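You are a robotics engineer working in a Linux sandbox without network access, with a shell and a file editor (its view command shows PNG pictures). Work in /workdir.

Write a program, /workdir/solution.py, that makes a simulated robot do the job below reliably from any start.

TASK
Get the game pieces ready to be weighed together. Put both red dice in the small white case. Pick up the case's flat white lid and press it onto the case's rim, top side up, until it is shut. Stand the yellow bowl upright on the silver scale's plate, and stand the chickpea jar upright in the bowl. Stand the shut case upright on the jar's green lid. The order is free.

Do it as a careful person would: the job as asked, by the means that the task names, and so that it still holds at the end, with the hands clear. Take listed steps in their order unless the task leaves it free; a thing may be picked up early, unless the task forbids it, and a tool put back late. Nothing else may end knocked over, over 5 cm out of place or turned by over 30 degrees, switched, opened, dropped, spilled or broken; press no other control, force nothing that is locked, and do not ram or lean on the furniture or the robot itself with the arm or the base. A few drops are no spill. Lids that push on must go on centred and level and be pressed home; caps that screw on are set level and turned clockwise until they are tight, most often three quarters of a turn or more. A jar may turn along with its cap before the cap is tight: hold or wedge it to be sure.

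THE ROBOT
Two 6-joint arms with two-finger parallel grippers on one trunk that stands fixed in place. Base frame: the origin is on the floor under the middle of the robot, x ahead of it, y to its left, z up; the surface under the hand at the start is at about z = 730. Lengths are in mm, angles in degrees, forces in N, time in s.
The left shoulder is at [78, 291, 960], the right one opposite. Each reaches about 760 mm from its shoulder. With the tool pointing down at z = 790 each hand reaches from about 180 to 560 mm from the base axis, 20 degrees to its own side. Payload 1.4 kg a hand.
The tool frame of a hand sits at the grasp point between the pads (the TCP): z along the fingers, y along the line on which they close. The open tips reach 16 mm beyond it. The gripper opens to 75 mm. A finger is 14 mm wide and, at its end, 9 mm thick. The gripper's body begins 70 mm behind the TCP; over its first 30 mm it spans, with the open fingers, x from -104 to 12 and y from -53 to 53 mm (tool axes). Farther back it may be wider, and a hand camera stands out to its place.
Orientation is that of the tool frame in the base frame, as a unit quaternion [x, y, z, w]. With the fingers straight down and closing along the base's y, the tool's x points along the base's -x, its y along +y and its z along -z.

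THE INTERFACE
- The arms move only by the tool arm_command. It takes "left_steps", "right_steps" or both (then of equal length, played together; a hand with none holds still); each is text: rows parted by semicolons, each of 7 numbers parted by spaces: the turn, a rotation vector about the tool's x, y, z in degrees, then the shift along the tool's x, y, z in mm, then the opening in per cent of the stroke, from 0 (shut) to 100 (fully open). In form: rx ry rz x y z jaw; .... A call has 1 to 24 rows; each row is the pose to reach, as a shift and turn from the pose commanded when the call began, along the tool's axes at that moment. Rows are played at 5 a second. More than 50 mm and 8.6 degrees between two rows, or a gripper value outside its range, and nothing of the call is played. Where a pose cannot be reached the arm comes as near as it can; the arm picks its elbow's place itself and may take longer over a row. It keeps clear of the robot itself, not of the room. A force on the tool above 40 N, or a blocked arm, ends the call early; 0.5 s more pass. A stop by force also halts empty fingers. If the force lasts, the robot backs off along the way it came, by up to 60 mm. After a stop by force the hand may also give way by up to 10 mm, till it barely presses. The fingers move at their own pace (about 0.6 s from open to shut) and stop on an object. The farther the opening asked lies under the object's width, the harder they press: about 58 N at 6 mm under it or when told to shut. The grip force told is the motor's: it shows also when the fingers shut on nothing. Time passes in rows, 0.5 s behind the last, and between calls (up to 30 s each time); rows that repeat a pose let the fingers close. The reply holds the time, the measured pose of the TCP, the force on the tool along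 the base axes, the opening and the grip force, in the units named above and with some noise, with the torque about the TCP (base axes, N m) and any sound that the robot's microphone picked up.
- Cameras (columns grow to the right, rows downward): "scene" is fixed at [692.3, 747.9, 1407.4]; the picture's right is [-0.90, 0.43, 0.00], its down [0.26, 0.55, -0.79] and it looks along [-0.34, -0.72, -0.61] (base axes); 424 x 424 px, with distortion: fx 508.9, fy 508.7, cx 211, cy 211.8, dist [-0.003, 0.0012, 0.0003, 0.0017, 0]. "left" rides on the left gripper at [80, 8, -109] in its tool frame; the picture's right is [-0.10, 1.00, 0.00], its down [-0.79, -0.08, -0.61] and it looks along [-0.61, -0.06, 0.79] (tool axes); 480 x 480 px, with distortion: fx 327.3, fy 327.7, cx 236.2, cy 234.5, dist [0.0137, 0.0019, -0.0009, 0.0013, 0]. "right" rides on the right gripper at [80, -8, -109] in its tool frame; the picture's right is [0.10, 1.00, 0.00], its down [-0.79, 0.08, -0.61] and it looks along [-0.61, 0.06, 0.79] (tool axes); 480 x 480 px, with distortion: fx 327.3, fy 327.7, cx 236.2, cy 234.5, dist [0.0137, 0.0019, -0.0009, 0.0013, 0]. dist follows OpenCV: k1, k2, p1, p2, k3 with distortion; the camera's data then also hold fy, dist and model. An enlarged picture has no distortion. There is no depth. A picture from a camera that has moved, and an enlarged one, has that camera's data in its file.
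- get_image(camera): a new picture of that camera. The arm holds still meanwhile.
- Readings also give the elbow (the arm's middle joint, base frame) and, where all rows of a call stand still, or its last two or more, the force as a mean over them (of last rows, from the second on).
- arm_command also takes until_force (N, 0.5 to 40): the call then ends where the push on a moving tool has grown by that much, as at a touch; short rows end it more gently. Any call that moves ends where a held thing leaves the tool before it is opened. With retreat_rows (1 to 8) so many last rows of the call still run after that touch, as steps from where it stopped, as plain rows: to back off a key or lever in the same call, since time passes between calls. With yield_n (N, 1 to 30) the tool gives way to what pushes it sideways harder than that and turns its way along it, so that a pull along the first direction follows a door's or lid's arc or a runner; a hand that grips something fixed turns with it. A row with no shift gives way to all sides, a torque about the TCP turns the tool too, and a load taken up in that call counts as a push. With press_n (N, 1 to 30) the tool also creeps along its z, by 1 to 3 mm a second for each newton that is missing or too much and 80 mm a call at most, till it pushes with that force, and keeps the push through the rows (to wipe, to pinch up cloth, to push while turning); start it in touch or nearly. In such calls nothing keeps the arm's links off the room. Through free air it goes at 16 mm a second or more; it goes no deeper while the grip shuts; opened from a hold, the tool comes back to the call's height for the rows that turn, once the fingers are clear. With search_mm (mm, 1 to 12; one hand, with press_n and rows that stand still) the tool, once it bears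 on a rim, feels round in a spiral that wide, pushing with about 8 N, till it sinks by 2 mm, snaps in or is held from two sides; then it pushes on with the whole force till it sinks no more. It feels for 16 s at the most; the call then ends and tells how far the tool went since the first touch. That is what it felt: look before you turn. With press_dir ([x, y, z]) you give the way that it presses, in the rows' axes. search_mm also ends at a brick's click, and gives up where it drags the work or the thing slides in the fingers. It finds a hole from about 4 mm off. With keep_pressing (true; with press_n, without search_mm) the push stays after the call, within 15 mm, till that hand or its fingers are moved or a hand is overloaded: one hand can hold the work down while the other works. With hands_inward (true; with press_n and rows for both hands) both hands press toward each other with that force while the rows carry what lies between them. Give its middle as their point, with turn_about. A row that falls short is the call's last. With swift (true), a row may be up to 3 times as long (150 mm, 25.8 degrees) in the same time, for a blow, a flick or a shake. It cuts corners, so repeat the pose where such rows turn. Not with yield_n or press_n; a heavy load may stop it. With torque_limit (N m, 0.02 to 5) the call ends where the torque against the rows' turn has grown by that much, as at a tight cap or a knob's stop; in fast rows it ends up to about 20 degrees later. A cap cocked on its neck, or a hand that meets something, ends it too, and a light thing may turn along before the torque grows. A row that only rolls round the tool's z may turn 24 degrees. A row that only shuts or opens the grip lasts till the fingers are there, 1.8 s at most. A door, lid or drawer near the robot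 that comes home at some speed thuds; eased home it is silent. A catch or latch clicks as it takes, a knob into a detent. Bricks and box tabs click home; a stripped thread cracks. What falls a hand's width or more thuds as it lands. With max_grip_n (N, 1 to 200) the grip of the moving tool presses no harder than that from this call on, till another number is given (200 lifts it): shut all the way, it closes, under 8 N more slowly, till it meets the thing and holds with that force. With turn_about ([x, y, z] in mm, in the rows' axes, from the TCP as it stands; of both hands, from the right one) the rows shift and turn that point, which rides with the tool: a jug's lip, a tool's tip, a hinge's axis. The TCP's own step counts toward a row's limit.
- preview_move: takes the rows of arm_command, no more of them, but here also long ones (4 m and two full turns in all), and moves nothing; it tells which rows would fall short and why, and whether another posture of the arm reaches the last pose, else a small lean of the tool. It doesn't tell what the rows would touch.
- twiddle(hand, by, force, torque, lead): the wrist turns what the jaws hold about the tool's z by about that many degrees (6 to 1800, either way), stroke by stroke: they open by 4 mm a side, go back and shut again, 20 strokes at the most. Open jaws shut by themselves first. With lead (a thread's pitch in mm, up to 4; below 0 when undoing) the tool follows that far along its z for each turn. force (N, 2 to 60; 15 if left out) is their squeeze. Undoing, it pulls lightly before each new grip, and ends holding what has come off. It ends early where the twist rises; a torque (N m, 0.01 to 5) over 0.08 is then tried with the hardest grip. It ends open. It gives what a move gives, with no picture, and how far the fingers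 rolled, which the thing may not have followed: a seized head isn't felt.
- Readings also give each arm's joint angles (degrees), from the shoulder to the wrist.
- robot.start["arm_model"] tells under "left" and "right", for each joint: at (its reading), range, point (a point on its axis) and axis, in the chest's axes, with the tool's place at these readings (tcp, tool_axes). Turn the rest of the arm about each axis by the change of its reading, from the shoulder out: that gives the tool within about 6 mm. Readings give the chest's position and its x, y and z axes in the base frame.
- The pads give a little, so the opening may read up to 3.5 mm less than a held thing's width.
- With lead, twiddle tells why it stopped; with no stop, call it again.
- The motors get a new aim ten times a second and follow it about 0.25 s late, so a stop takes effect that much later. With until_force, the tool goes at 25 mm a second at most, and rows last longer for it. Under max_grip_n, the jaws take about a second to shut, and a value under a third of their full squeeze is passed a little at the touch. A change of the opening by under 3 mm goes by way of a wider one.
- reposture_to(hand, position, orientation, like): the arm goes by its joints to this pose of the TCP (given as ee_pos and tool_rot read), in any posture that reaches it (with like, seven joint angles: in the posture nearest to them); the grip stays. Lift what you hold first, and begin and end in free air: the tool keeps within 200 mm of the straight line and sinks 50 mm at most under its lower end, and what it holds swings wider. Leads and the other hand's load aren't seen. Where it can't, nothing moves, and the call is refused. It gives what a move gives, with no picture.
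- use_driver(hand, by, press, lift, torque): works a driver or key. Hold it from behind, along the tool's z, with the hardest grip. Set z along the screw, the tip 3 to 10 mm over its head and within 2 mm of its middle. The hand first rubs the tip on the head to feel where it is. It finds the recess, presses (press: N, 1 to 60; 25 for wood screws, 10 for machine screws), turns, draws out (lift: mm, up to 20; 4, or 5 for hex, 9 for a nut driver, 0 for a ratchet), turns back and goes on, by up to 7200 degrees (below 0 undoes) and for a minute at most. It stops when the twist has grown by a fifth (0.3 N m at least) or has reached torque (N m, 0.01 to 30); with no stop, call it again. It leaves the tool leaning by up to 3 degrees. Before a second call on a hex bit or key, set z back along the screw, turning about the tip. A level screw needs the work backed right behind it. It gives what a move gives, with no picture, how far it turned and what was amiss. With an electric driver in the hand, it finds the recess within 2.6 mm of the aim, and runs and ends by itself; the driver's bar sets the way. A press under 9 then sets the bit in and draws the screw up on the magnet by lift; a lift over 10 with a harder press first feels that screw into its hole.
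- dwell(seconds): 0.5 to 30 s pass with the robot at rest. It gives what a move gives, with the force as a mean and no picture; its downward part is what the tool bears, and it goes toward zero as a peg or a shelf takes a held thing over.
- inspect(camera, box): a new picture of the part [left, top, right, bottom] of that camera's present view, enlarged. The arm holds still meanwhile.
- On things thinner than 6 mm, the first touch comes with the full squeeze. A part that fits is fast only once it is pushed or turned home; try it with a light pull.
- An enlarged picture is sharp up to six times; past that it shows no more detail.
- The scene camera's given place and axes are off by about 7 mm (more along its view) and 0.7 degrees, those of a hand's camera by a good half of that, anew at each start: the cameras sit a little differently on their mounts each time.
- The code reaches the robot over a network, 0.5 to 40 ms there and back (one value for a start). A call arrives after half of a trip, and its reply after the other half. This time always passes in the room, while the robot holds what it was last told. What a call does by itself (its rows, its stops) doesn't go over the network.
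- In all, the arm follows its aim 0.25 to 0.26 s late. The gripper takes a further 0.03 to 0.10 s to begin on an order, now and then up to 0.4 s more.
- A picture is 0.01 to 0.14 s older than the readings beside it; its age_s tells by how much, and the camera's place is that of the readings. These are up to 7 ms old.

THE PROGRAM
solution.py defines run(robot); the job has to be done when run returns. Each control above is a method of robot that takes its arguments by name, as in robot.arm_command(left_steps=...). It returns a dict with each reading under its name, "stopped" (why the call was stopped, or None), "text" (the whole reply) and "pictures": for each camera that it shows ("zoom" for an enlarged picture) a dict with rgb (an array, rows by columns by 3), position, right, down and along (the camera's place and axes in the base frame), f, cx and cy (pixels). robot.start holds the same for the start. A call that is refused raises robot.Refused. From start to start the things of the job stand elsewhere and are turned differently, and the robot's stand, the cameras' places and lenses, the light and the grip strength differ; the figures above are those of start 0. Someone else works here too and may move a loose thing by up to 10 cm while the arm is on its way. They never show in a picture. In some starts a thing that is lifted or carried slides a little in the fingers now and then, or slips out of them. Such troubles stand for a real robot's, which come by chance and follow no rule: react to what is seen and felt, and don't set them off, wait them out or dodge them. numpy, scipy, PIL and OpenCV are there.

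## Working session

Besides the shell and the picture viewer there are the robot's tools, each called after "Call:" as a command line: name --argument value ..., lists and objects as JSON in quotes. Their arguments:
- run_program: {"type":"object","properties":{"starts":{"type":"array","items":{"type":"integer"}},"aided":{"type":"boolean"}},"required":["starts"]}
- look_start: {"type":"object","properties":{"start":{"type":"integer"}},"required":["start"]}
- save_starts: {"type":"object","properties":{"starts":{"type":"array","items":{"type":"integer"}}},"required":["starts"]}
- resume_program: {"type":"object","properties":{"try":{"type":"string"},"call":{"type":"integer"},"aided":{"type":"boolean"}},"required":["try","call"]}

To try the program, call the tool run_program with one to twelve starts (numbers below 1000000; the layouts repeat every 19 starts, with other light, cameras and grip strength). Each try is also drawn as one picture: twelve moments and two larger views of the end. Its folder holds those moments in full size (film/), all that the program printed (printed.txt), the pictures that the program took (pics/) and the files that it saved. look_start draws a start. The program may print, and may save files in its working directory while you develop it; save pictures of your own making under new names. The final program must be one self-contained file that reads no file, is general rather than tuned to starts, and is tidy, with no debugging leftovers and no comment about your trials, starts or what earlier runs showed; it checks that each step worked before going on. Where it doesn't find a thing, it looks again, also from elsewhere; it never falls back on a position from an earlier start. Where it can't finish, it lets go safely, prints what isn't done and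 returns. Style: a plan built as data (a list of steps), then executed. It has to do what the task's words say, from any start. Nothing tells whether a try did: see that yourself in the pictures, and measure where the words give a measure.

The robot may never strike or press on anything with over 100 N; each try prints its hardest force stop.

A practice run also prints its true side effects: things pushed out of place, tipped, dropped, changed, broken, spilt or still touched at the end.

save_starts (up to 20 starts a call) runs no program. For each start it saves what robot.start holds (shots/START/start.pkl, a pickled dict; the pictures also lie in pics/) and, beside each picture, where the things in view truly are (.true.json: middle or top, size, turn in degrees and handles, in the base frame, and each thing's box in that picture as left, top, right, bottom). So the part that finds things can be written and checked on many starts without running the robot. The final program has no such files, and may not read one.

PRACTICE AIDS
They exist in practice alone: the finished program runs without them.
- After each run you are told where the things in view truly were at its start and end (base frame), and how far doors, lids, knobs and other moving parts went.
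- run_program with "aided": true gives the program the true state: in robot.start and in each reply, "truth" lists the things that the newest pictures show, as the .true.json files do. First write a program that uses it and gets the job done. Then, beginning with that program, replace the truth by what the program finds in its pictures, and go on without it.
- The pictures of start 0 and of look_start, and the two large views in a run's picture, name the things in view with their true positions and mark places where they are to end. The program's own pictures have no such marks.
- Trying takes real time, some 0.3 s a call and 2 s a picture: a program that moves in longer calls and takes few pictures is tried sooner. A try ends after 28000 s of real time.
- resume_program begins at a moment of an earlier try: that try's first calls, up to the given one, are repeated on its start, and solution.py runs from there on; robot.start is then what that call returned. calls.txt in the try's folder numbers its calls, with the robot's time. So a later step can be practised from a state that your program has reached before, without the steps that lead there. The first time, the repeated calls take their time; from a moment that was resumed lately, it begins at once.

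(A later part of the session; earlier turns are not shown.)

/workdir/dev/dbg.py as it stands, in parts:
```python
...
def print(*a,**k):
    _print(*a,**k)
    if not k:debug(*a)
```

```bash
cd /workdir; sed -n 1560,2075p solution.py
```

```text
            return False
        thing, place = self.belief.things[name], self.belief.pose(name)[:3, 3]
        if thing.last is not None and norm(place - thing.last[:3, 3]) < 5:
            thing.plausible = max(0.85 * thing.plausible, 0.3)          # it was there, but hard to see
        self.heights[name] = place[2] if tilt(self.belief.pose(name)) < 3 else TABLE
        self.unfound.discard(name)
        return True

    def wanted(self, names):
        return [name for name in names if name and name not in self.packed
                and (name not in self.belief.known() or name in self.eyes.hunches)]

    def find(self, names, outlooks=None):
        """Searches for those of the things whose place is not known, or only a hunch."""
        for picture in (outlooks or self.outlooks()) if self.wanted(names) else ():
            self.eyes.cross_check(picture)
            for name in self.wanted(names):
                self.discover(name, picture)
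            if not self.wanted(names):
                return
        self.eyes.hunches.clear()
        self.unfound.update(self.wanted(names))
        if self.wanted(names):
            raise Missing("can't find the " + " and the ".join(self.wanted(names)))

    def lose(self, name):
        self.belief.forget(name)
        raise Trouble(f"the {name} is not where it was")

    def glance(self, name, *others):
        """The working hand's verdict on a thing; where that is in doubt, the scene camera has a say."""
        verdict = self.eyes.look(self.working.side, name, *others)[name]
        second = None if verdict else self.eyes.look("scene", name, *others).get(name)
        return verdict if second is None else second

    # ---- choosing an arm and a grip

    def goals(self, seat):
        support = self.belief.pose(seat.support) if seat.support else np.eye(4)
        return [support @ frame for frame in seat.frames]

    def placings(self, arm, local, seat):
        """The hand's poses that bring a thing, held at `local`, to a seat; the easiest first."""
        grip, result = inverse(local), []
        for k, goal in enumerate(self.goals(seat)):
            hand = goal @ grip
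            if abs(hand[2, 1] - grip[2, 1]) < 0.12:
                result.append((arm.awkwardness(hand) + tilt(seat.frames[k]) / 2, k, hand))
        return sorted(result, key=lambda placing: placing[:2])

    def misgivings(self, name, arm, grasp):
        """A cost on grips like those that have failed on this thing."""
        return 30 * sum(norm(twist_between(grasp.frame, frame)[3:]) < 25
                        for thing, side, frame in self.failed if (thing, side) == (name, arm.side))

    def choose(self, name, frame, seat):
        """The easiest arm and grip that take a thing from a pose to a seat, or None."""
        grasps = LYING_GRASPS if lies(frame) else seat.grasps or GRASPS[self.belief.things[name].kind]
        picks = [(grasp.cost + arm.awkwardness(frame @ grasp.frame) + self.misgivings(name, arm, grasp), arm, grasp)
                 for arm in self.arms.values() for grasp in grasps]
        picks = sorted((pick for pick in picks if pick[0] < 130), key=lambda pick: pick[0])
        rooms = {opening: [Room(self.belief, opening, None, skip) for skip in ([name], [name, seat.support])]
                 for opening in {grasp.opening for grasp in grasps}}
        best = Choice(np.inf, None, None)
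        for (bend, strain), (cost, arm, grasp) in itertools.product(STRAINS, picks):
            cost += strain
            if cost < best.cost:
                hand, (here, there) = frame @ grasp.frame, rooms[grasp.opening]
                start, *way = (backed(hand, grasp.way, part * (grasp.depth + STAND_OFF)) for part in (1, 0, 0.7, 0.35))
                if not all(arm.reaches(stop, bend) for stop in (start, *way, shifted(hand, 30 * UP))):
                    continue
                gap = min(here.gap(hand, 10), here.gap(start, 10))
                cost += 6 * max(0, 6 - gap) if gap > -2 else np.inf
                eye = apply(start, self.belief.mounts[arm.side][:3, 3])
                cost += 60 * screened(BEAM_HULL, eye, frame[None, :3, 3], -5)[0]
                for more, _, end in self.placings(arm, inverse(grasp.frame), seat)[:10] if cost < best.cost else ():
                    if cost + more < best.cost and arm.can_place(end, seat.rise, there, bend):
                        best = Choice(cost + more, arm, grasp)
        return best if best.arm else None

    def rests(self, name):
        """Yields free seats on the table, among the places where things have been seen to stand."""
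        shape, outline = self.belief.things[name].shape, ConvexHull(self.ground, qhull_options="QJ").equations
        others, lying = Room(self.belief, 0, None, [name]), lies(self.belief.pose(name))
        radius = 55 if lying else shape.radius
        places = [np.array([x, y, TABLE]) for x in range(280, 640, 20) for y in range(-460, 480, 20)]
        taken = []
        for place in sorted(places, key=lambda p: norm(p[:2] - [400 if lying else 460, 0])):
            if (outline[:, :2] @ place[:2] + outline[:, 2]).max() < 10 - radius / 2 \
                    and all(norm(place - other) > 60 for other in taken) \
                    and others.clearance(place + circle(radius, 10, steps=16), 0) > 20 \
                    and others.clearance(place + circle(radius / 2, 10, steps=8), 0) > 20:
                taken.append(place)
                if lying:
                    yield from (Seat(None, [upright(place, yaw) @ LYING], 35) for yaw in range(0, 360, 60))
                elif not shape.period:
                    yield Seat(None, turned_seats(place, 10), 35)
                for yaw in range(0, shape.period, 45):
                    yield Seat(None, [upright(place, yaw + more) for more in range(0, 360, shape.period)], 35)

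    def relays(self, name, seat):
        """Yields ways to a seat with a change of grip on the table: the first grip, at the whole cost, and the rest."""
        for rest in self.rests(name):
            second = self.choose(name, self.goals(rest)[0], seat)
            first = second and self.choose(name, self.belief.pose(name), rest)
            if first:
                yield first._replace(cost=first.cost + second.cost), rest

    # ---- fetching and setting down

    def fetch(self, name, seat):
        """Gets a thing into a hand that can bring it to a seat, by way of the table if need be."""
        if self.belief.things[name].holder:
            return
        self.put_away()
        choice, rest = self.choose(name, self.belief.pose(name), seat), None
        if choice is None:
            relays = list(itertools.islice(self.relays(name, seat), 4))
            if not relays:
                raise Blocked(f"no grip takes the {name} to the {seat.support}")
            choice, rest = min(relays, key=lambda relay: relay[0].cost)
        self.pick(name, choice.arm, choice.grasp)
        if rest:
            self.set_down(rest)
            raise Trouble(f"the {name} needed another grip")

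    def approach(self, name, arm, grasp):
        """Brings the open fingers round a thing, looking at it on the way. The grip counts as failed until it holds."""
        belief = self.belief
        self.use(arm)
        self.grasp = grasp

        def goal(distance):
            return backed(belief.pose(name) @ grasp.frame, grasp.way, distance)

        def aim():
            if self.glance(name) == 0:
                self.failed.pop()
                self.lose(name)

        self.failed.append((name, arm.side, grasp.frame))
        arm.grip(grasp.opening)
        arm.travel(self.vantage(name, goal(grasp.depth + STAND_OFF), 0.55))
        aim()
        if norm(arm.miss(goal(grasp.depth + STAND_OFF))[:3]) > 35:
            arm.travel(goal(grasp.depth + STAND_OFF))
        arm.settle(goal(grasp.depth + 14), 3, 12)
        aim()
        arm.settle(goal(grasp.depth + 12), 2)
        for height in (0, 1.5):
            arm.settle(goal(height), 1.5, 6)
            if name == "lid" and self.heights[name] < TABLE + 30:
                arm.bear(BEARING)
            if norm(arm.miss(goal(0))[:3]) > 9:
                raise Trouble(f"the fingers did not get round the {name}")
            if arm.force[2] > BEARING and grasp.depth < 20:
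                belief.touch(arm.side, self.heights[name])
            if arm.force[2] > 3:
                arm.lift_off()
            if norm(arm.miss(goal(0))[:2]) < 3.5:
                return

    def pick(self, name, arm, grasp):
        belief = self.belief
        self.approach(name, arm, grasp)
        arm.grip(0)
        if not arm.holds(grasp.width):
            self.lose(name)
        planned = inverse(grasp.frame)
        slid = twist_between(planned, inverse(arm.pose()) @ belief.pose(name)) * FREE_IN_GRIP
        belief.put(name, arm.pose() @ nudged(planned, slid), GRIP_DOUBT, arm.side)
        arm.load, belief.payloads[arm.side] = name, MASSES.get(name, 0.0)
        lifted = shifted(arm.pose(), 35 * UP)
        arm.settle(lifted, 5)
        self.eyes.look(arm.side, name)
        if not arm.holds(grasp.width):
            raise Trouble(f"the {name} slipped out")
        self.failed.pop()

    def vantage(self, name, around, enough):
        """A pose near another, with the same lean, from which the hand's camera sees enough of a thing."""
        belief, arm, saved = self.belief, self.working, self.belief.snapshot()
        ahead = turn(UP * (heading(around[:3, 1]) - 90))
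        shifts = [ahead @ [-back, side, up] for back in (0, 50, 100, 150) for side in (0, 55, -55, 110, -110)
                  for up in (0, 45)]
        best, room = (-1, around), arm.room()
        for shift in sorted(shifts, key=norm):
            frame, cost = shifted(around, shift), norm(shift) / 800
            if best[0] < enough - cost and (not shift.any() or arm.reaches(frame) and room.gap(frame) > 15):
                belief.suppose(arm.side, frame)
                merit = min(belief.share(self.eyes.views[arm.side], name), enough) - cost
                best = max(best, (merit, frame), key=lambda b: b[0])
        belief.restore(saved)
        return best[1]

    def bring(self, seat):
        """Carries the held thing over a seat; gives a function for the hand's pose some mm above it."""
        belief, arm = self.belief, self.working
        name = arm.load

        def local():
            return inverse(arm.pose()) @ belief.pose(name)

        room = Room(belief, arm.width(), None, [seat.support])
        way = next((k for bend, angle in ((32, 0), (22, 0), (15, 0), (15, 4))
                    for _, k, hand in self.placings(arm, local(), seat)
                    if arm.can_place(arm.leant(hand, angle), seat.rise, room, bend)), None)
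        if way is None:
            self.failed.append((name, arm.side, self.grasp.frame))
            self.put_away()
            raise Trouble(f"the {name} can't get there as it is held")

        def goal(height):
            return shifted(self.goals(seat)[way] @ inverse(local()), UP * height)

        if seat.support:
            enough = 0.95 if belief.things[seat.support].kind in FINE else 0.6
            arm.travel(self.vantage(seat.support, goal(seat.rise), enough))
            if not self.glance(seat.support, name):
                self.lose(seat.support)
        arm.travel(goal(seat.rise))
        return goal

    def home_in(self, goal, seat, height, tolerance):
        """Settles the held thing some mm over its seat, by a fresh look at both."""
        arm = self.working
        names = [name for name in (seat.support, arm.load) if name]
        arm.settle(goal(height + 3), 2.5)
        verdicts = {**self.eyes.look("scene", *names), **{
            name: verdict for name, verdict in self.eyes.look(arm.side, *names).items() if verdict is not None}}
        if not arm.holds(self.grasp.width):
            raise Trouble(f"the {arm.load} slipped out")
        if verdicts.get(seat.support) == 0 and not self.eyes.look("scene", seat.support).get(seat.support):
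            arm.settle(goal(seat.rise), 5)
            self.lose(seat.support)
        arm.settle(goal(height), tolerance)

    def pivot(self):
        """By how many degrees the held thing has turned in the fingers."""
        arm = self.working
        return norm(twist_between(arm.pose(), self.belief.pose(arm.load) @ self.grasp.frame)[3:])

    def let_go(self, opening):
        """Opens the hand, and gives the name and pose of what it held."""
        arm = self.working
        name, frame = arm.load, self.belief.pose(arm.load)
        arm.load, self.belief.payloads[arm.side] = None, 0.0
        self.belief.forget(name)
        arm.grip(opening)
        return name, frame

    def withdraw(self):
        arm, grasp = self.working, self.grasp
        start = arm.pose()
        arm.settle(backed(start, grasp.way, grasp.depth + 8), 6, 7)
        arm.settle(backed(start, grasp.way, grasp.depth + STAND_OFF), 15, 20)

    def set_down(self, seat):
        """Stands the held thing on a seat and draws the hand back."""
        arm, goal = self.working, self.bring(seat)
        self.home_in(goal, seat, 16, 1.5)
        arm.lower(goal(0))
        borne = arm.bear(3)
        if not borne or abs(arm.miss(goal(0))[2]) > 12:
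            arm.settle(goal(seat.rise), 5)
            if seat.support and not borne:
                self.lose(seat.support)
            raise Trouble(f"the {arm.load} did not come down where it should")
        arm.relax()
        name, frame = self.let_go(self.grasp.opening)
        if lies(frame):
            self.belief.put(name, frame, ON_ITS_SIDE[0].doubt)
        else:
            self.heights[name] = self.goals(seat)[0][2, 3]
            self.belief.put(name, upright([*frame[:2, 3], self.heights[name]], heading(frame[:3, 0])), 4 * STANDING)
        self.withdraw()

    def put_away(self):
        """Stands whatever is held on any free part of the table."""
        arm = self.working
        if arm is None or not arm.load:
            return None
        local, room = inverse(arm.pose()) @ self.belief.pose(arm.load), Room(self.belief, arm.width())
        for rest in self.rests(arm.load):
            if any(arm.can_place(hand, rest.rise, room, 30) for _, _, hand in self.placings(arm, local, rest)):
                return self.set_down(rest)
        raise Trouble(f"there is no room for the {arm.load}")

    def unload(self):
        """Lowers what could not be put away straight down until it is borne, and lets it go there."""
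        arm = self.working
        if arm and arm.load:
            arm.lower(shifted(arm.pose(), UP * (TABLE - self.belief.pose(arm.load)[2, 3])))
            if not (arm.bear(3) or arm.bear(3)):
                raise Trouble(f"nothing would bear the {arm.load}")
            arm.relax()
            self.let_go(self.grasp.opening)
            self.withdraw()

    def reopen(self, arm):
        """Takes note that the lid has come off: it lies loose on the rim, or is all that the hand still holds."""
        belief, held = self.belief, arm.load == "case"
        self.packed.remove("lid")
        belief.things["case"].kind = "case"
        if "case" in belief.known():
            frame = shifted(belief.pose("case"), UP * (LID_SEAT + 2))
            belief.put("lid", frame, LOOSE_LID_DOUBT, arm.side if held else None)
            self.heights["lid"] = frame[2, 3]
        if held:
            arm.load = "lid"
            belief.forget("case")

    def recover(self):
        """Frees an empty hand from wherever it was stopped."""
        arm = self.working
        if arm and "pop" in arm.heard:
            arm.heard.clear()
            if "lid" in self.packed:
                self.reopen(arm)
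        if arm is None or arm.load and arm.holds(self.grasp.width):
            return
        arm.relax()
        if arm.load:
            name, frame = self.let_go(arm.width())
            self.heights[name] = self.eyes.landed(name, upright([*frame[:2, 3], TABLE], 0), UP)[2, 3]
        if arm.pose()[2, 3] < CLEAR_HEIGHT - 20:
            arm.grip(self.grasp.opening)
            self.withdraw()

    def confirm(self, name, support):
        """Sights a thing on its support, free to lean; it counts as lost if no camera shows it there."""
        belief, arm = self.belief, self.working
        belief.loosen(name, [2, 2, 1.5, 3, 3, 2])
        seen = self.eyes.look(arm.side, support, name)[name]
        seen = self.eyes.look("scene", support, name).get(name) or seen
        if not seen:
            arm.travel(self.vantage(name, shifted(arm.pose(), 30 * UP), 0.6))
            seen = self.eyes.look(arm.side, support, name)[name]
        if not seen:
            self.lose(name)


# ---------------------------------------------------------------- the steps

# Where a thing is to stand on its support, how high it is brought in, and how far off it may end.
Stand = namedtuple("Stand", "place rise leeway")
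STANDS = {
    "bowl": Stand(PLATE_MIDDLE, 40, 44),
    "jar": Stand(UP * BOWL_FLOOR, 75, 12),
    "case": Stand(UP * JAR_HEIGHT, 32, 12),
}
LID_SHIFTS = [(0, 0), (1.2, 0), (-1.2, 0), (0, 1.2), (0, -1.2), (2, 0)]
PRESSED_DOUBT = [1, 0.2, 1, 0.5, 4, 0.5]          # how far a press may shift the lid in the fingers


def put_die_in(job, name, support):
    """Lets a die go just over the case's mouth, the fingers staying out of it; then it may lie nowhere else."""
    leans = [np.zeros(3)] + [axis * lean for axis in np.eye(3)[:2] for lean in (-30, -15, 15, 30)]
    seat = Seat(support, [frame @ pose(turn(lean)) @ pose(None, -8 * UP) for lean in leans
                          for frame in turned_seats(UP * (CASE_HEIGHT + 10), 90)], 40)
    job.fetch(name, seat)
    arm, goal = job.working, job.bring(seat)
    job.home_in(goal, seat, 12, 1.5)
    arm.lower(goal(1))
    if norm(arm.miss(goal(0))[:2]) > 4 or not arm.holds(job.grasp.width):
        arm.settle(goal(25), 4)
        raise Trouble(f"the {name} is not over the case's mouth")
    job.packed.add(name)
    job.let_go(arm.width() + 6)
    arm.settle(shifted(arm.pose(), 50 * UP), 8, 10)
    if not job.eyes.look(arm.side, support)[support]:
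        job.belief.forget(support)
    if any(job.discover(name, picture) for picture in (job.eyes.views[arm.side], job.eyes.picture("scene"))):
        job.packed.remove(name)
        raise Trouble(f"the {name} lies outside the case")


def snap_lid(job, name, seat):
    """Sets the held lid over the rim and presses, try by try; tells whether it snaps home, perhaps as the hand lets up.

    A lid that catches on the rim rocks the case toward that side, so all further tries are aimed a little that way;
    without a clear sign the tries go round that aim.
    """
    arm, centred, middle, bias = job.working, job.bring(seat), np.zeros(3), np.zeros(3)

    def goal(height):
        return shifted(centred(height), bias)

    arm.heard.clear()
    arm.settle(goal(32), 2.5)
    job.eyes.look(arm.side, seat.support, name)
    for shift in LID_SHIFTS:
        job.home_in(goal, seat, 18, 0.8)
        arm.lower(goal(2))
        arm.bear(14, "snap")
        axes = job.belief.pose(seat.support)[:3, :2]
        rocked = -arm.miss(goal(0))[:3] @ axes[:, 1]
        if "snap" not in arm.heard:
            arm.relax()
        if "snap" not in arm.heard:
            arm.settle(goal(32), 2.5, 6)
        if "snap" in arm.heard:
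            arm.lower(goal(0))
            return True
        job.belief.loosen(name, PRESSED_DOUBT)
        job.belief.loosen(seat.support, STANDING)
        job.eyes.look(arm.side, seat.support, name)
        if job.pivot() > 9:
            break
        middle += axes[:, 1] * np.clip(rocked / 3, -1.1, 1.1)
        bias[:] = middle + axes @ shift * (abs(rocked) < 2.2)
    return False


def press_lid_on(job, name, support):
    """Shuts the case, with a grip that suits the pressing if there is one."""
    seat = Seat(support, turned_seats(UP * LID_SEAT, 180), 50)
    try:
        job.fetch(name, seat._replace(grasps=PRESSING_GRASPS))
    except Blocked:
        job.fetch(name, seat)
    arm = job.working
    if not snap_lid(job, name, seat):
        job.put_away()
        raise Trouble("the lid did not snap home")
    arm.bear(10)
    arm.relax()
    job.packed.add(name)
    job.belief.things[support].kind = "shut case"
    job.belief.loosen(support, 2 * STANDING)
    job.let_go(job.grasp.opening)
    job.withdraw()
    if not job.eyes.look(arm.side, support)[support]:
        job.belief.forget(support)


def stand_on(job, name, support, shift=0):
    """Stands a thing upright on its support, and sees that it stays there."""
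    stand = STANDS[name]
    seat = Seat(support, turned_seats(stand.place + shift, 10), stand.rise)
    job.fetch(name, seat)
    job.set_down(seat)
    job.confirm(name, support)
    if not stands(job, name, support):
        raise Trouble(f"the {name} stands badly on the {support}")


def stand_on_plate(job, name, support):
    """Uses the plate's middle, or a place a little nearer where the stack would be at arm's length."""
    scale = job.belief.pose(support)
    back = min(((arm.chain.points[0] - apply(scale, PLATE_MIDDLE)) * [1, 1, 0] for arm in job.arms.values()), key=norm)
    stand_on(job, name, support, scale[:3, :3].T @ back / norm(back) * np.clip((norm(back) - 660) / 2, 0, 36))


def stands(job, name, support):
    belief, stand = job.belief, STANDS[name]
    if not {name, support} <= set(belief.known()) or belief.things[name].holder:
        return False
    frame = inverse(belief.pose(support)) @ belief.pose(name)
    miss = frame[:3, 3] - stand.place
    return norm(miss[:2]) < stand.leeway and abs(miss[2]) < 9 and tilt(frame) < 6


def packed(job, name, _):
    return name in job.packed


Step = namedtuple("Step", "words action check thing support after")
PLAN = [
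    Step("put the first die in the case", put_die_in, packed, "die 1", "case", ()),
    Step("put the second die in the case", put_die_in, packed, "die 2", "case", ()),
    Step("press the lid onto the case", press_lid_on, packed, "lid", "case", ("die 1", "die 2")),
    Step("stand the bowl on the scale", stand_on_plate, stands, "bowl", "scale", ()),
    Step("stand the jar in the bowl", stand_on, stands, "jar", "bowl", ("bowl",)),
    Step("stand the case on the jar", stand_on, stands, "case", "jar", ("lid", "bowl", "jar")),
]
ATTEMPTS = 6


def attempt(job, action, *arguments):
    """Runs an action and gives its trouble, of whatever kind; it leaves the hands fit to go on."""
    try:
        action(*arguments)
        return None
    except Exception as trouble:
        print("  trouble:", trouble)
        if action != job.recover:
            attempt(job, job.recover)
        return trouble


def run(robot):
    job, queue, chances = Job(robot), list(PLAN), dict.fromkeys(PLAN, ATTEMPTS)
    attempt(job, job.survey)
    while True:
        attempt(job, job.review)
        done = {step.thing for step in PLAN if step.check(job, step.thing, step.support)}
        due = [step for step in queue if step.thing not in done and done.issuperset(step.after) and chances[step] > 0]
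        if not due:
            break
        step = min(due, key=lambda step: bool(job.unfound & {step.thing, step.support}))
        print(step.words)
        trouble = attempt(job, job.find, [step.thing, step.support]) \
            or attempt(job, step.action, job, step.thing, step.support)
        chances[step] -= ATTEMPTS if isinstance(trouble, Missing) else 1
        if isinstance(trouble, Blocked):
            queue.sort(key=lambda other: other is step)
    attempt(job, job.put_away)
    attempt(job, job.unload)
    for arm in job.arms.values():
        attempt(job, job.park, arm)
    undone = [step.words for step in PLAN if step.thing not in done]
    print("not done: " + "; ".join(undone) if undone else "the job is done")
```

```bash
cd /workdir; ls runs/040_start309/pics | grep png | awk -F_ '$1>=180 && $1<=290' | tr '\n' ' '; ls runs/040_start309/pics | head -8; ls runs/040_start309/film; cat dev/build.py; cat dev/dg.sh
```

```text
199_right.png 200_scene.png 204_right.png 208_right.png 215_right.png 220_zoom.png 221_right.png 244_scene.png 249_left.png 252_left.png 262_left.png 266_left.png 267_zoom.png 268_zoom.png 280_zoom.png 281_left.png 000_left.json
000_left.png
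000_right.json
000_right.png
000_scene.json
000_scene.png
001_zoom.json
001_zoom.png
00_0s.png
01_33s.png
02_69s.png
03_92s.png
04_126s.png
05_163s.png
06_246s.png
07_320s.png
08_426s.png
09_484s.png
10_562s.png
11_635s.png
import glob,sys,re
# usage: build.py [extra.py]  -> dev build with logging; build.py final -> plain
src='\n\n'.join(open(f).read().strip('\n')+'\n' for f in sorted(glob.glob('/workdir/src/*.py')))
if sys.argv[1:]==['final']:
    src=re.sub(r'(?m)^ *debug[(.].*\n','',src)
else:
    src+='\n\n'+open('/workdir/dev/rec.py').read()+open('/workdir/dev/dbg.py').read()+'\nnp.set_printoptions(precision=1,suppress=True,linewidth=170)\n'
    for f in sys.argv[1:]: src+='\n'+open(f).read()
    src+='\n_run=run\ndef run(robot):\n    R=Rec(robot);init=Belief.__init__;debug.robot=R\n    def hook(self,*a): init(self,*a);R.belief=self\n    Belief.__init__=hook\n    _run(R)\n'
open('/workdir/solution.py','w').write(src)
#!/bin/bash
# dg.sh run [from-regex] [lines]
grep -v "^found\|search .*-0\.[0-9]*/[01]\.[0-9]/-1$" /workdir/runs/$1/debug.txt | awk -v p="${2:-put the}" '$0~p{f=1} f' | cut -c1-175 | head -${3:-70}
```

```bash
cd /workdir; python3 - <<'E'
from PIL import Image,ImageDraw
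import glob
names="221_right 244_scene 249_left 252_left 262_left 266_left 267_zoom 268_zoom 280_zoom 281_left".split()
all_=sorted(glob.glob('runs/040_start309/pics/*.png'))
print([a.split('/')[-1] for a in all_ if 270<int(a.split('/')[-1][:3])<330])
sheet=Image.new('RGB',(4*400,3*400))
more=[a.split('/')[-1][:-4] for a in all_ if 281<int(a.split('/')[-1][:3])<330][:2]
for i,n in enumerate(names+more):
    im=Image.open(f'runs/040_start309/pics/{n}.png').convert('RGB').resize((400,400))
    ImageDraw.Draw(im).text((4,4),n,fill=(255,0,0))
    sheet.paste(im,(i%4*400,i//4*400))
sheet.save('/tmp/s309.png')
E
```

```text
['280_zoom.png', '281_left.png', '291_left.png', '292_zoom.png', '293_zoom.png', '296_left.png', '297_zoom.png', '302_scene.png', '303_left.png', '304_zoom.png', '305_scene.png', '306_zoom.png', '307_zoom.png', '308_zoom.png', '309_zoom.png', '310_zoom.png', '311_zoom.png', '312_zoom.png', '313_zoom.png', '314_zoom.png', '315_zoom.png', '316_right.png', '320_scene.png', '321_zoom.png', '322_zoom.png', '323_zoom.png', '324_zoom.png', '325_zoom.png', '326_zoom.png', '327_zoom.png', '329_left.png']
```

View /tmp/s309.png

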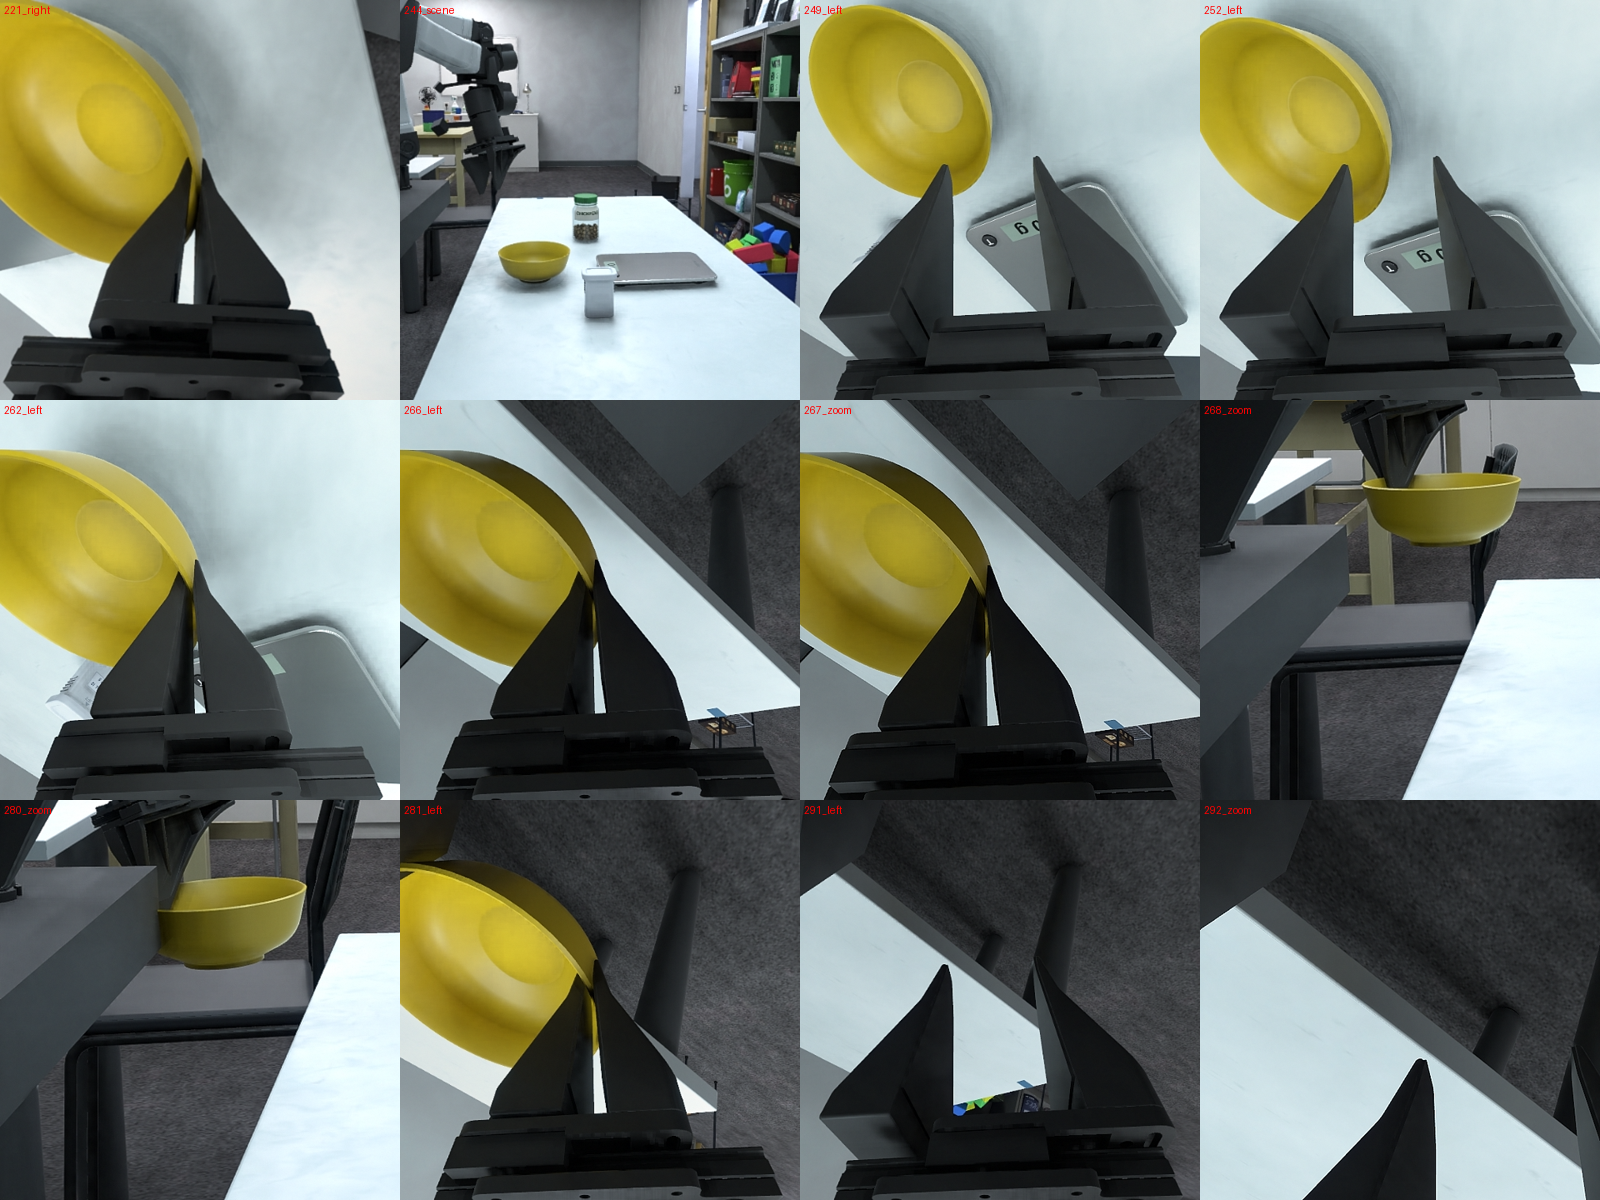

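```bash
cd /workdir; python3 dev/build.py; cat dev/dbg.py | head -60; cat dev/rec.py | head -70; cat dev/lib.py; cat dev/t_v.py
```

```text
class Debug:
    robot=None;notes=[];last=(None,0,-1);quiet=False;lines=None
    def __call__(s,*a):
        if s.quiet:return
        if s.lines is None:s.lines=open('debug.txt','w')
        print(*a,file=s.lines,flush=True)
    def note(s,name,v):
        if v is not None:
            f,sh,st=s.last;s.notes.append(f"{name}{'+' if v else '-'}{f.quality if f else 0:.2f}/{sh:.1f}/{st:.0f}")
    def flush(s,p):
        s(f"   #{s.robot.count-1 if s.robot else 0} {p.camera[0]}",' '.join(s.notes));s.notes=[]
    def odd(s,t):
        import traceback
        if isinstance(t,SystemError):raise t
        if not isinstance(t,Trouble):s('ODD',traceback.format_exc());_print('ODD',repr(t))
    def heard(s,r):
        if r.get('heard'):s('  HEARD',r['heard'])
    def stale(s):
        R=s.robot
        if R is None or 'truth' not in R.start:return
        B=R.belief;key={'die':'dice','lid':'small case lid','case':'small case','jar':'chickpea jar','bowl':'bowl','scale':'kitchen scale'}
        tr=R._r.get_image(camera='scene')['truth']
        for n in B.known():
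            c=[t for t in tr if t['name']==key[n.split()[0]]]
            if c:
                t=min(c,key=lambda t:norm(B.pose(n)[:2,3]-t['centre'][:2]));e=B.pose(n)[:2,3]-t['centre'][:2]
                if (norm(e)>25 and (len(c)==2 or 'die' not in n)) or t['tilt']>8 and 'die' not in n:s('   STALE',n,t['centre'],t['tilt'],e)
    def truth(s,*names):
        R=s.robot
        if R is None or 'truth' not in R.start:return
        B=R.belief;key={'die':'dice','lid':'small case lid','case':'small case','jar':'chickpea jar','bowl':'bowl','scale':'kitchen scale'}
        tr=R._r.get_image(camera='scene')['truth'];out=[]
        for n in names:
            for t in tr:
                if t['name']==key[n.split()[0]]:
                    e=''
                    if n in B.known():
                        f=B.pose(n);h={'jar':54,'case':35.3,'lid':5}.get(n,B.things[n].shape.height/2);e=apply(f,UP*h)-t['centre']
                        if norm(e)>40 and 'die' in n:continue
                        e=f"err {e.round(1)}"
                    out.append(f"{n} {[int(v) for v in t['centre']]} yaw {t['yaw']:.0f} tilt {t['tilt']} {e}")
        s('   TRUTH',' | '.join(out))
debug=Debug()
_print=print
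def print(*a,**k):
    _print(*a,**k)
    if not k:debug(*a)
import time, pickle, cv2, numpy as np
class Rec:
    """Development wrapper that logs every call."""
    def __init__(s,robot):
        s._r=robot; s.start=robot.start; s.Refused=robot.Refused; s.f=open('log.pkl','wb'); s.note=None; s.count=0; s.t0=time.time()
        s._dump('start',{},robot.start)
    def _dump(s,name,k,r):
        r=dict(r); r['pictures']={c:{**p,'rgb':cv2.imencode('.png',p['rgb'])[1]} for c,p in r.get('pictures',{}).items()}
        B=getattr(s,'belief',None)
        if B is not None and r['pictures']:
            r['belief']=dict(state=B.state,spread=B.spread.astype('f8'),joints=B.joints,readings=B.readings,openings=B.openings,payloads=B.payloads,things={n:(t.kind,t.frame,t.holder) for n,t in B.things.items()})
        pickle.dump((name,k,r,s.note),s.f); s.f.flush()
    def __getattr__(s,name):
        if name=='belief':return None
        def call(**k):
            if time.time()-s.t0>2400:raise SystemError('dev time limit')
            r=getattr(s._r,name)(**k); s.count+=bool(r['pictures']); s._dump(name,k,r); return r
        return call
def load(path):
    out=[]
    with open(path+'/log.pkl','rb') as f:
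        while True:
            try: out.append(pickle.load(f))
            except (EOFError,pickle.UnpicklingError): return out
def pic(p):
    return {**p,'rgb':cv2.imdecode(p['rgb'],1)}
import glob,sys,os
sys.path.insert(0,'/workdir/dev')
for f in sorted(glob.glob('/workdir/src/*.py')): exec(compile(open(f).read(),f,'exec'))
exec(open('/workdir/dev/dbg.py').read().split('_print=')[0]);debug.quiet=True
from rec import load,pic
import pickle
np.set_printoptions(precision=2,suppress=True,linewidth=170)
NAMES={'small case':'case','small case lid':'lid','bowl':'bowl','chickpea jar lid':'jar','dice':'die','kitchen scale pan':'scale'}
ALL={'bowl':'bowl','jar':'jar','scale':'scale','die 1':'die','die 2':'die','case':'case','lid':'lid'}
def truth_poses(truth):
    out={}
    for t in truth:
        if t['name'] in NAMES:
            n=NAMES[t['name']];p=np.array(t.get('centre',t.get('top')),float);R=turn([0,0,t['yaw']]);p[2]=730
            if n=='scale':p=p-R@[0,17.5,0]
            if n=='die':n='die 2' if 'die 1' in out else 'die 1'
            out[n]=pose(R,p)
    return out
def decoded(r): return {**r,'pictures':{c:pic(p) for c,p in r['pictures'].items()}}
def overlay(B,P,names=None):
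    im=P.rgb[:,:,::-1].copy()
    for n in names or [n for n,t in B.things.items() if t.frame is not None]:
        sh=open_fingers(B.openings[n]) if n in SIDES else B.things[n].shape
        fr=inverse(B.camera(P.camera)[0])@B.pose(n)
        for t in traces_of(P,sh,fr,B.screens(P.camera,n),60)[0]:
            for u in t.pixels: cv2.circle(im,(int(u[0]*16),int(u[1]*16)),10,(255,0,255),-1,cv2.LINE_AA,4)
    return im
def montage(ims,cols=4,size=400,path='/workdir/pics/m.png'):
    ims=[cv2.resize(i,(size,size),interpolation=cv2.INTER_AREA) for i in ims]
    while len(ims)%cols: ims.append(ims[0]*0)
    cv2.imwrite(path,np.vstack([np.hstack(ims[i:i+cols]) for i in range(0,len(ims),cols)]))

def pictures_of(run):
    L=load('/workdir/runs/'+run);st=decoded(L[0][2]);return st,[(n,k,r) for n,k,r,_ in L[1:] if r['pictures']]
def restore(st,entry):
    n,k,r=entry;b=r['belief'];B=Belief(st,{n:t[0] for n,t in b['things'].items()})
    for key in ('state','spread'):setattr(B,key,b[key].copy())
    for key in ('joints','readings','openings','payloads'):setattr(B,key,dict(b[key]))
    for n,(kind,frame,holder) in b['things'].items():B.things[n].frame=frame;B.things[n].holder=holder
    return B,Picture(k['camera'],pic(list(r['pictures'].values())[0]))
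def closeup(B,P,name,size=480,fit=None):
    sh=open_fingers(B.openings[name]) if name in SIDES else B.things[name].shape
    fr=inverse(B.camera(P.camera)[0])@B.pose(name) if fit is None else fit
    c=apply(fr,UP*sh.height/2);u=P.project(c);r=1.25*np.hypot(sh.radius,sh.height/2)*P.focus[0]/c[2];k=size/2/r
    im=cv2.warpAffine(P.rgb[:,:,::-1],np.array([[k,0,size/2-k*u[0]],[0,k,size/2-k*u[1]]]),(size,size),flags=cv2.INTER_CUBIC)
    for t in traces_of(P,sh,fr,B.screens(P.camera,name),50)[0]:
        for v in (t.pixels-u)*k+size/2: cv2.circle(im,(int(v[0]*16),int(v[1]*16)),16,(255,0,255),-1,cv2.LINE_AA,4)
    return im
def job_at(run,j):
    """A Job with the belief logged at picture j, and no robot."""
    import types
    st,P=pictures_of(run);J=Job(types.SimpleNamespace(start=st));B,p=restore(st,P[j]);J.belief=J.eyes.belief=B
    for a in J.arms.values():a.belief=B;a.aim=B.readings[a.side]
    for n,t in B.things.items():
        if t.holder:J.working=J.arms[t.holder];J.working.load=n
        if t.frame is not None:J.ground.append(B.pose(n)[:2,3])
    return J
from lib import *
run=sys.argv[1];st,P=pictures_of(run);ims=[]
for j in map(int,sys.argv[2].split(',')):
    B,p=restore(st,P[j]);names=[n for n in sys.argv[3].split(',') if n in B.known()]
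    for n in names:B.sight(p,n)
    im=overlay(B,p,names) if names else p.rgb[:,:,::-1].copy();cv2.putText(im,str(j),(5,25),0,0.8,(0,0,255),2);ims.append(im)
montage(ims,size=int(sys.argv[4]) if len(sys.argv)>4 else 400)
```

Call:
run_program --starts '[309]'

```text
start 309: the program ran to its end; ended at 322 s after 251 calls; force stops 0; side effects: none; picture: runs/041_start309/film.png
truly, at the start (base frame, mm): dice middle [422.0, -190.0, 738.0], turned 121.0 degrees; small case middle [509.0, -198.0, 765.0], turned 179.0 degrees; dice middle [303.0, -24.0, 738.0], turned 161.0 degrees; bowl middle [627.0, -306.0, 758.0], turned 179.0 degrees; kitchen scale pan top [657.0, -15.0, 748.0], turned -90.0 degrees; chickpea jar middle [525.0, 255.0, 784.0], turned 5.0 degrees; chickpea jar lid middle [525.0, 255.0, 834.0], turned 5.0 degrees; small case lid middle [430.0, 6.0, 735.0], turned -90.0 degrees; kitchen scale tare button middle [553.0, -70.0, 749.0], slid to -0.0 (shut 0.0, open 2.0)
truly, at the end (base frame, mm): small case middle [509.0, -199.0, 765.0], turned 179.0 degrees; bowl middle [465.0, 5.0, 758.0], turned -166.0 degrees; kitchen scale pan top [657.0, -15.0, 748.0], turned -90.0 degrees; chickpea jar middle [525.0, 255.0, 784.0], turned 5.0 degrees; chickpea jar lid middle [525.0, 255.0, 834.0], turned 5.0 degrees; small case lid middle [509.0, -199.0, 800.0], turned 179.0 degrees
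truly, parts that move: kitchen scale tare button slides from 0 (shut) to 2 (open) mm: -0 at the start, -0 to -0 on the way, -0 at the end
put the first die in the case
put the second die in the case
press the lid onto the case
stand the bowl on the scale
  trouble: the bowl needed another grip
stand the bowl on the scale
  trouble: a pose is out of reach
stand the bowl on the scale
  trouble: a pose is out of reach
stand the bowl on the scale
  trouble: a pose is out of reach
stand the bowl on the scale
  trouble: a pose is out of reach
stand the bowl on the scale
  trouble: a pose is out of reach
not done: stand the bowl on the scale; stand the jar in the bowl; stand the case on the jar
```

```bash
cd /workdir; cut -c1-200 runs/041_start309/debug.txt | head -150
```

```text
   #-1 s 
   #0 s search bowl+0.73/1.0/1
found bowl scene [ 622.9 -317.7  730. ] 
   #1 s search jar+0.78/1.0/5
found jar scene [516.2 235.2 730. ] 
   #2 s search scale-0.68/1.0/-1 search scale-0.43/1.0/-1
   #3 s search scale-0.65/1.0/-1 search scale-0.50/1.0/-1
   #4 s search scale+0.83/0.9/6 search scale-0.50/0.9/-1
found scale scene [178.6 437.5 730. ] 
   #5 s search case+0.88/1.0/7
found case scene [ 504.8 -213.7  730. ] 
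   #6 s search lid+0.65/1.0/6
   #7 s search lid-0.65/0.9/-1
found lid scene [423.8 -10.4 730. ] HUNCH
   #8 s search die 1-0.53/1.0/-1 search die 1+0.98/1.0/2 search die 1+0.98/1.0/2 search die 1+0.98/1.0/13
found die 1 scene [ 416.5 -200.6  730. ] 
   #9 s search die 2+1.00/1.0/4 search die 2-0.54/1.0/-1 search die 2+1.00/1.0/8 search die 2+1.00/1.0/1
found die 2 scene [296.2 -35.9 730. ] 
   #10 s bowl+0.71/1.0/5 jar-0.48/1.0/-1 case+0.74/1.0/2 lid+0.71/1.0/1 scale+0.85/0.9/4
   #11 s search lid+0.62/1.0/2
   #12 s search lid-0.65/0.9/-1
   #13 s search lid-0.49/0.9/-1
   #14 s search lid+0.62/1.0/2
   #15 s search lid-0.64/0.9/-1
   #16 s search lid-0.48/0.9/-1
   #17 l lid+0.81/1.0/4 die 2+0.74/1.0/3
   #18 l lid+0.79/1.0/1 die 2+0.74/1.0/2
   #19 r 
   #20 s bowl+0.71/1.0/3 jar-0.42/1.0/-1 case+0.73/1.0/2 lid+0.71/1.0/1 scale+0.86/0.9/4
   #21 s jar+0.78/1.0/1
put the first die in the case
pick die 1 right [368.7  15.9 753.9  20.8   0.    6.    0. ]
   #22 r case+0.79/0.3/0 lid+0.68/1.0/4 die 1-0.33/1.0/-1
   #23 r die 1-0.37/1.0/-1 (again)+0.76/1.0/3
   #24 r lid+0.65/1.0/3 die 1+0.90/1.0/1
   #25 r die 1+0.92/1.0/0
  at grasp [ 0.6 -0.9 -0.3  0.3 -0.  -0.2] [-2.5 -2.   1.6]
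  width 14.6
   #26 r case+0.81/0.5/2 lid+0.63/1.0/6 die 1+0.91/0.7/1
   #27 r die 1+1.00/0.6/1
   #28 r bowl+0.95/1.0/3 case+0.84/0.8/5 die 1+1.00/0.6/0
   #29 r case+0.89/0.9/1 die 1+1.00/0.6/0
   #30 s case+0.79/1.0/3 die 1+0.90/0.5/2
   #31 r bowl+0.93/0.8/0 case+0.78/0.9/2 die 1+0.97/0.6/0
   #32 r case+0.80/0.9/1 die 1+1.00/0.6/0
   lower 4 [ 0.2 -0.  -0.2 -0.1  0.  -0.1] [0.  0.9 1.4]
   #33 r bowl+0.92/0.9/0 case+0.83/0.9/1
   #34 r case+0.92/0.9/1
   #36 s bowl+0.72/1.0/3 case+0.81/1.0/3 lid+0.71/1.0/1 scale+0.88/0.9/3
put the second die in the case
pick die 2 right [362.9  48.5 753.3  22.4  -0.   22.   -0. ]
   #37 r lid+0.88/1.0/2 die 2+0.89/1.0/1
   #38 r die 2+0.82/1.0/2
   #39 r lid+0.62/0.9/2 die 2+0.88/1.0/1
   #40 r die 2+0.83/1.0/2
  at grasp [ 0.2 -0.9  0.5  0.1 -0.   0. ] [-0.3 -1.3  0.5]
  width 14.7
   #41 r lid+0.79/0.9/2 die 2+0.81/0.4/1
   #42 r die 2+0.91/0.4/1
   #43 r bowl+0.93/0.7/1 case+0.86/1.0/1 die 2+0.97/0.4/0
   #44 r case+0.86/1.0/1 die 2+0.93/0.4/0
   #45 s case+0.83/1.0/3 die 2+1.00/0.5/1
   #46 r bowl+0.93/0.5/0 case+0.79/0.8/1 die 2+0.82/0.4/0
   #47 r case+0.86/0.8/1 die 2+0.97/0.5/0
   lower 4 [ 0.1  0.6 -0.1  0.2 -0.2 -0.2] [1.8 1.  1.5]
   #48 r bowl+0.84/0.6/0 case+0.80/1.0/1
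   #49 r case+0.91/1.0/1
   #51 s bowl+0.73/1.0/3 jar+0.68/0.5/3 case+0.80/1.0/3 lid+0.73/1.0/1 scale+0.88/0.9/4
press the lid onto the case
pick lid right [473.8  39.1 748.3  50.4  -0.   22.   -0. ]
   #52 r lid+0.75/1.0/1
   #53 r lid+0.78/1.0/2
   #54 r lid+0.82/1.0/1
   #55 r lid+0.87/1.0/2
  at grasp [ 0.7  1.3 -0.4  0.4 -0.3 -0. ] [-2.7 -3.2  2.6]
   bear 2 0.8 [4.6 2.4 5.7] []
   touch 0.0
  width 40.3
   #56 r lid+0.87/0.9/1
   #57 r lid+0.75/0.9/1
   #58 r bowl+0.90/0.3/1 case+0.88/1.0/2 lid+0.76/0.9/0
   #59 r case+0.90/1.0/1 lid+0.73/0.9/0
   #60 r bowl+0.91/0.4/0 case+0.84/0.5/1 lid+0.77/0.9/0
   #61 r case+0.72/0.5/0 lid+0.78/0.9/0
   #62 s case+0.88/1.0/7 lid+0.58/0.6/5
   #63 r bowl+0.91/0.4/1 case+0.80/0.5/1 lid+0.75/0.9/0
   #64 r case+0.71/0.5/1 lid+0.75/0.9/0
   lower 5 [ 1.3 -0.3 -0.1  0.1 -0.4 -0.2] [-4.7 -1.   0.2]
  HEARD snap
   bear 4 3.2 [-1.3 -0.1  8.3] ['snap']
   rocked 0.3 [0. 0. 0.] pivot 1.5
   lower 1 [ 0.7  0.3  1.2  0.2 -0.3 -0.1] [-1.3 -0.1  8.3]
   bear 2 0.6 [-4.3 -1.2 11. ] ['snap']
   #65 r bowl+0.87/0.6/0 case+0.75/1.0/1
   #66 s bowl+0.74/1.0/2 case+0.77/1.0/1 scale+0.87/0.9/3
stand the bowl on the scale
pick bowl right [518.6   4.1 780.6  42.4 -16.6  29.8  -4.5]
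   #67 r bowl+0.68/0.7/0 case+0.78/0.9/1
   #68 r bowl+0.69/0.6/4 case+0.61/0.6/1
  at grasp [-0.4  0.6  1.3  0.1  0.   0.2] [-5.9 -0.5  0.7]
  width 3.7
   #69 r bowl+0.78/0.4/3 case+0.77/0.4/1
   #70 s bowl+0.80/0.9/6
   #71 r bowl+0.95/0.4/3
   lower 7 [-0.4  0.3  0.5  0.1  0.5 -0. ] [1.4 2.  1.6]
   bear 1 0.3 [1.9 3.  3.3] ['snap']
  trouble: the bowl needed another grip
   #72 s bowl+1.00/1.0/8 jar+0.51/1.0/2 case+0.71/1.0/2 scale+0.85/0.9/4
stand the bowl on the scale
pick bowl left [443.4 -35.3 780.6  14.4 -16.6  29.8  -4.5]
   #73 l bowl+0.99/0.9/0 case+0.81/0.6/5
   #74 l bowl+0.92/0.7/3 case+0.87/0.5/2
  at grasp [-0.6 -0.2  0.  -0.2 -0.1 -0.1] [-0.8  0.4 -2.1]
  width 4.0
   #75 l bowl+0.93/0.5/4 case+0.76/0.8/0
   #76 l bowl+0.95/0.5/1 scale-0.37/0.5/-1
   #77 l scale-0.44/0.5/-1 (again)-0.40/0.5/-1
   #78 s bowl+0.73/0.9/3 scale+0.84/0.9/4
  trouble: a pose is out of reach
   #79 s bowl+0.89/0.7/2 jar+0.51/1.0/2 case+0.73/1.0/1 scale+0.82/0.8/2
stand the bowl on the scale
  trouble: a pose is out of reach
   #80 s bowl+0.89/0.7/2 jar-0.48/1.0/-1 case+0.73/1.0/1 scale+0.79/0.8/2
   #81 s jar+0.79/1.0/1
stand the bowl on the scale
  trouble: a pose is out of reach
   #82 s bowl+0.89/0.7/1 jar+0.53/1.0/1 case+0.73/1.0/1 scale+0.82/0.8/2
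stand the bowl on the scale
  trouble: a pose is out of reach
   #83 s bowl+0.89/0.7/1 jar+0.53/1.0/1 case+0.73/1.0/1 scale+0.83/0.8/2
stand the bowl on the scale
  trouble: a pose is out of reach
   #84 s bowl+0.92/0.7/1 jar-0.49/1.0/-1 case+0.72/1.0/1 scale+0.80/0.8/2
   #85 s jar+0.79/1.0/1
   #86 s bowl+0.80/0.9/3
   #87 l bowl+0.93/0.5/4
   lower 6 [-2.2  0.5 -6.6  0.2  0.4 -0.1] [ 1.8 -1.9  1. ]
   bear 4 9.6 [ 1.9 -1.4  5.2] []
not done: stand the bowl on the scale; stand the jar in the bowl; stand the case on the jar
```

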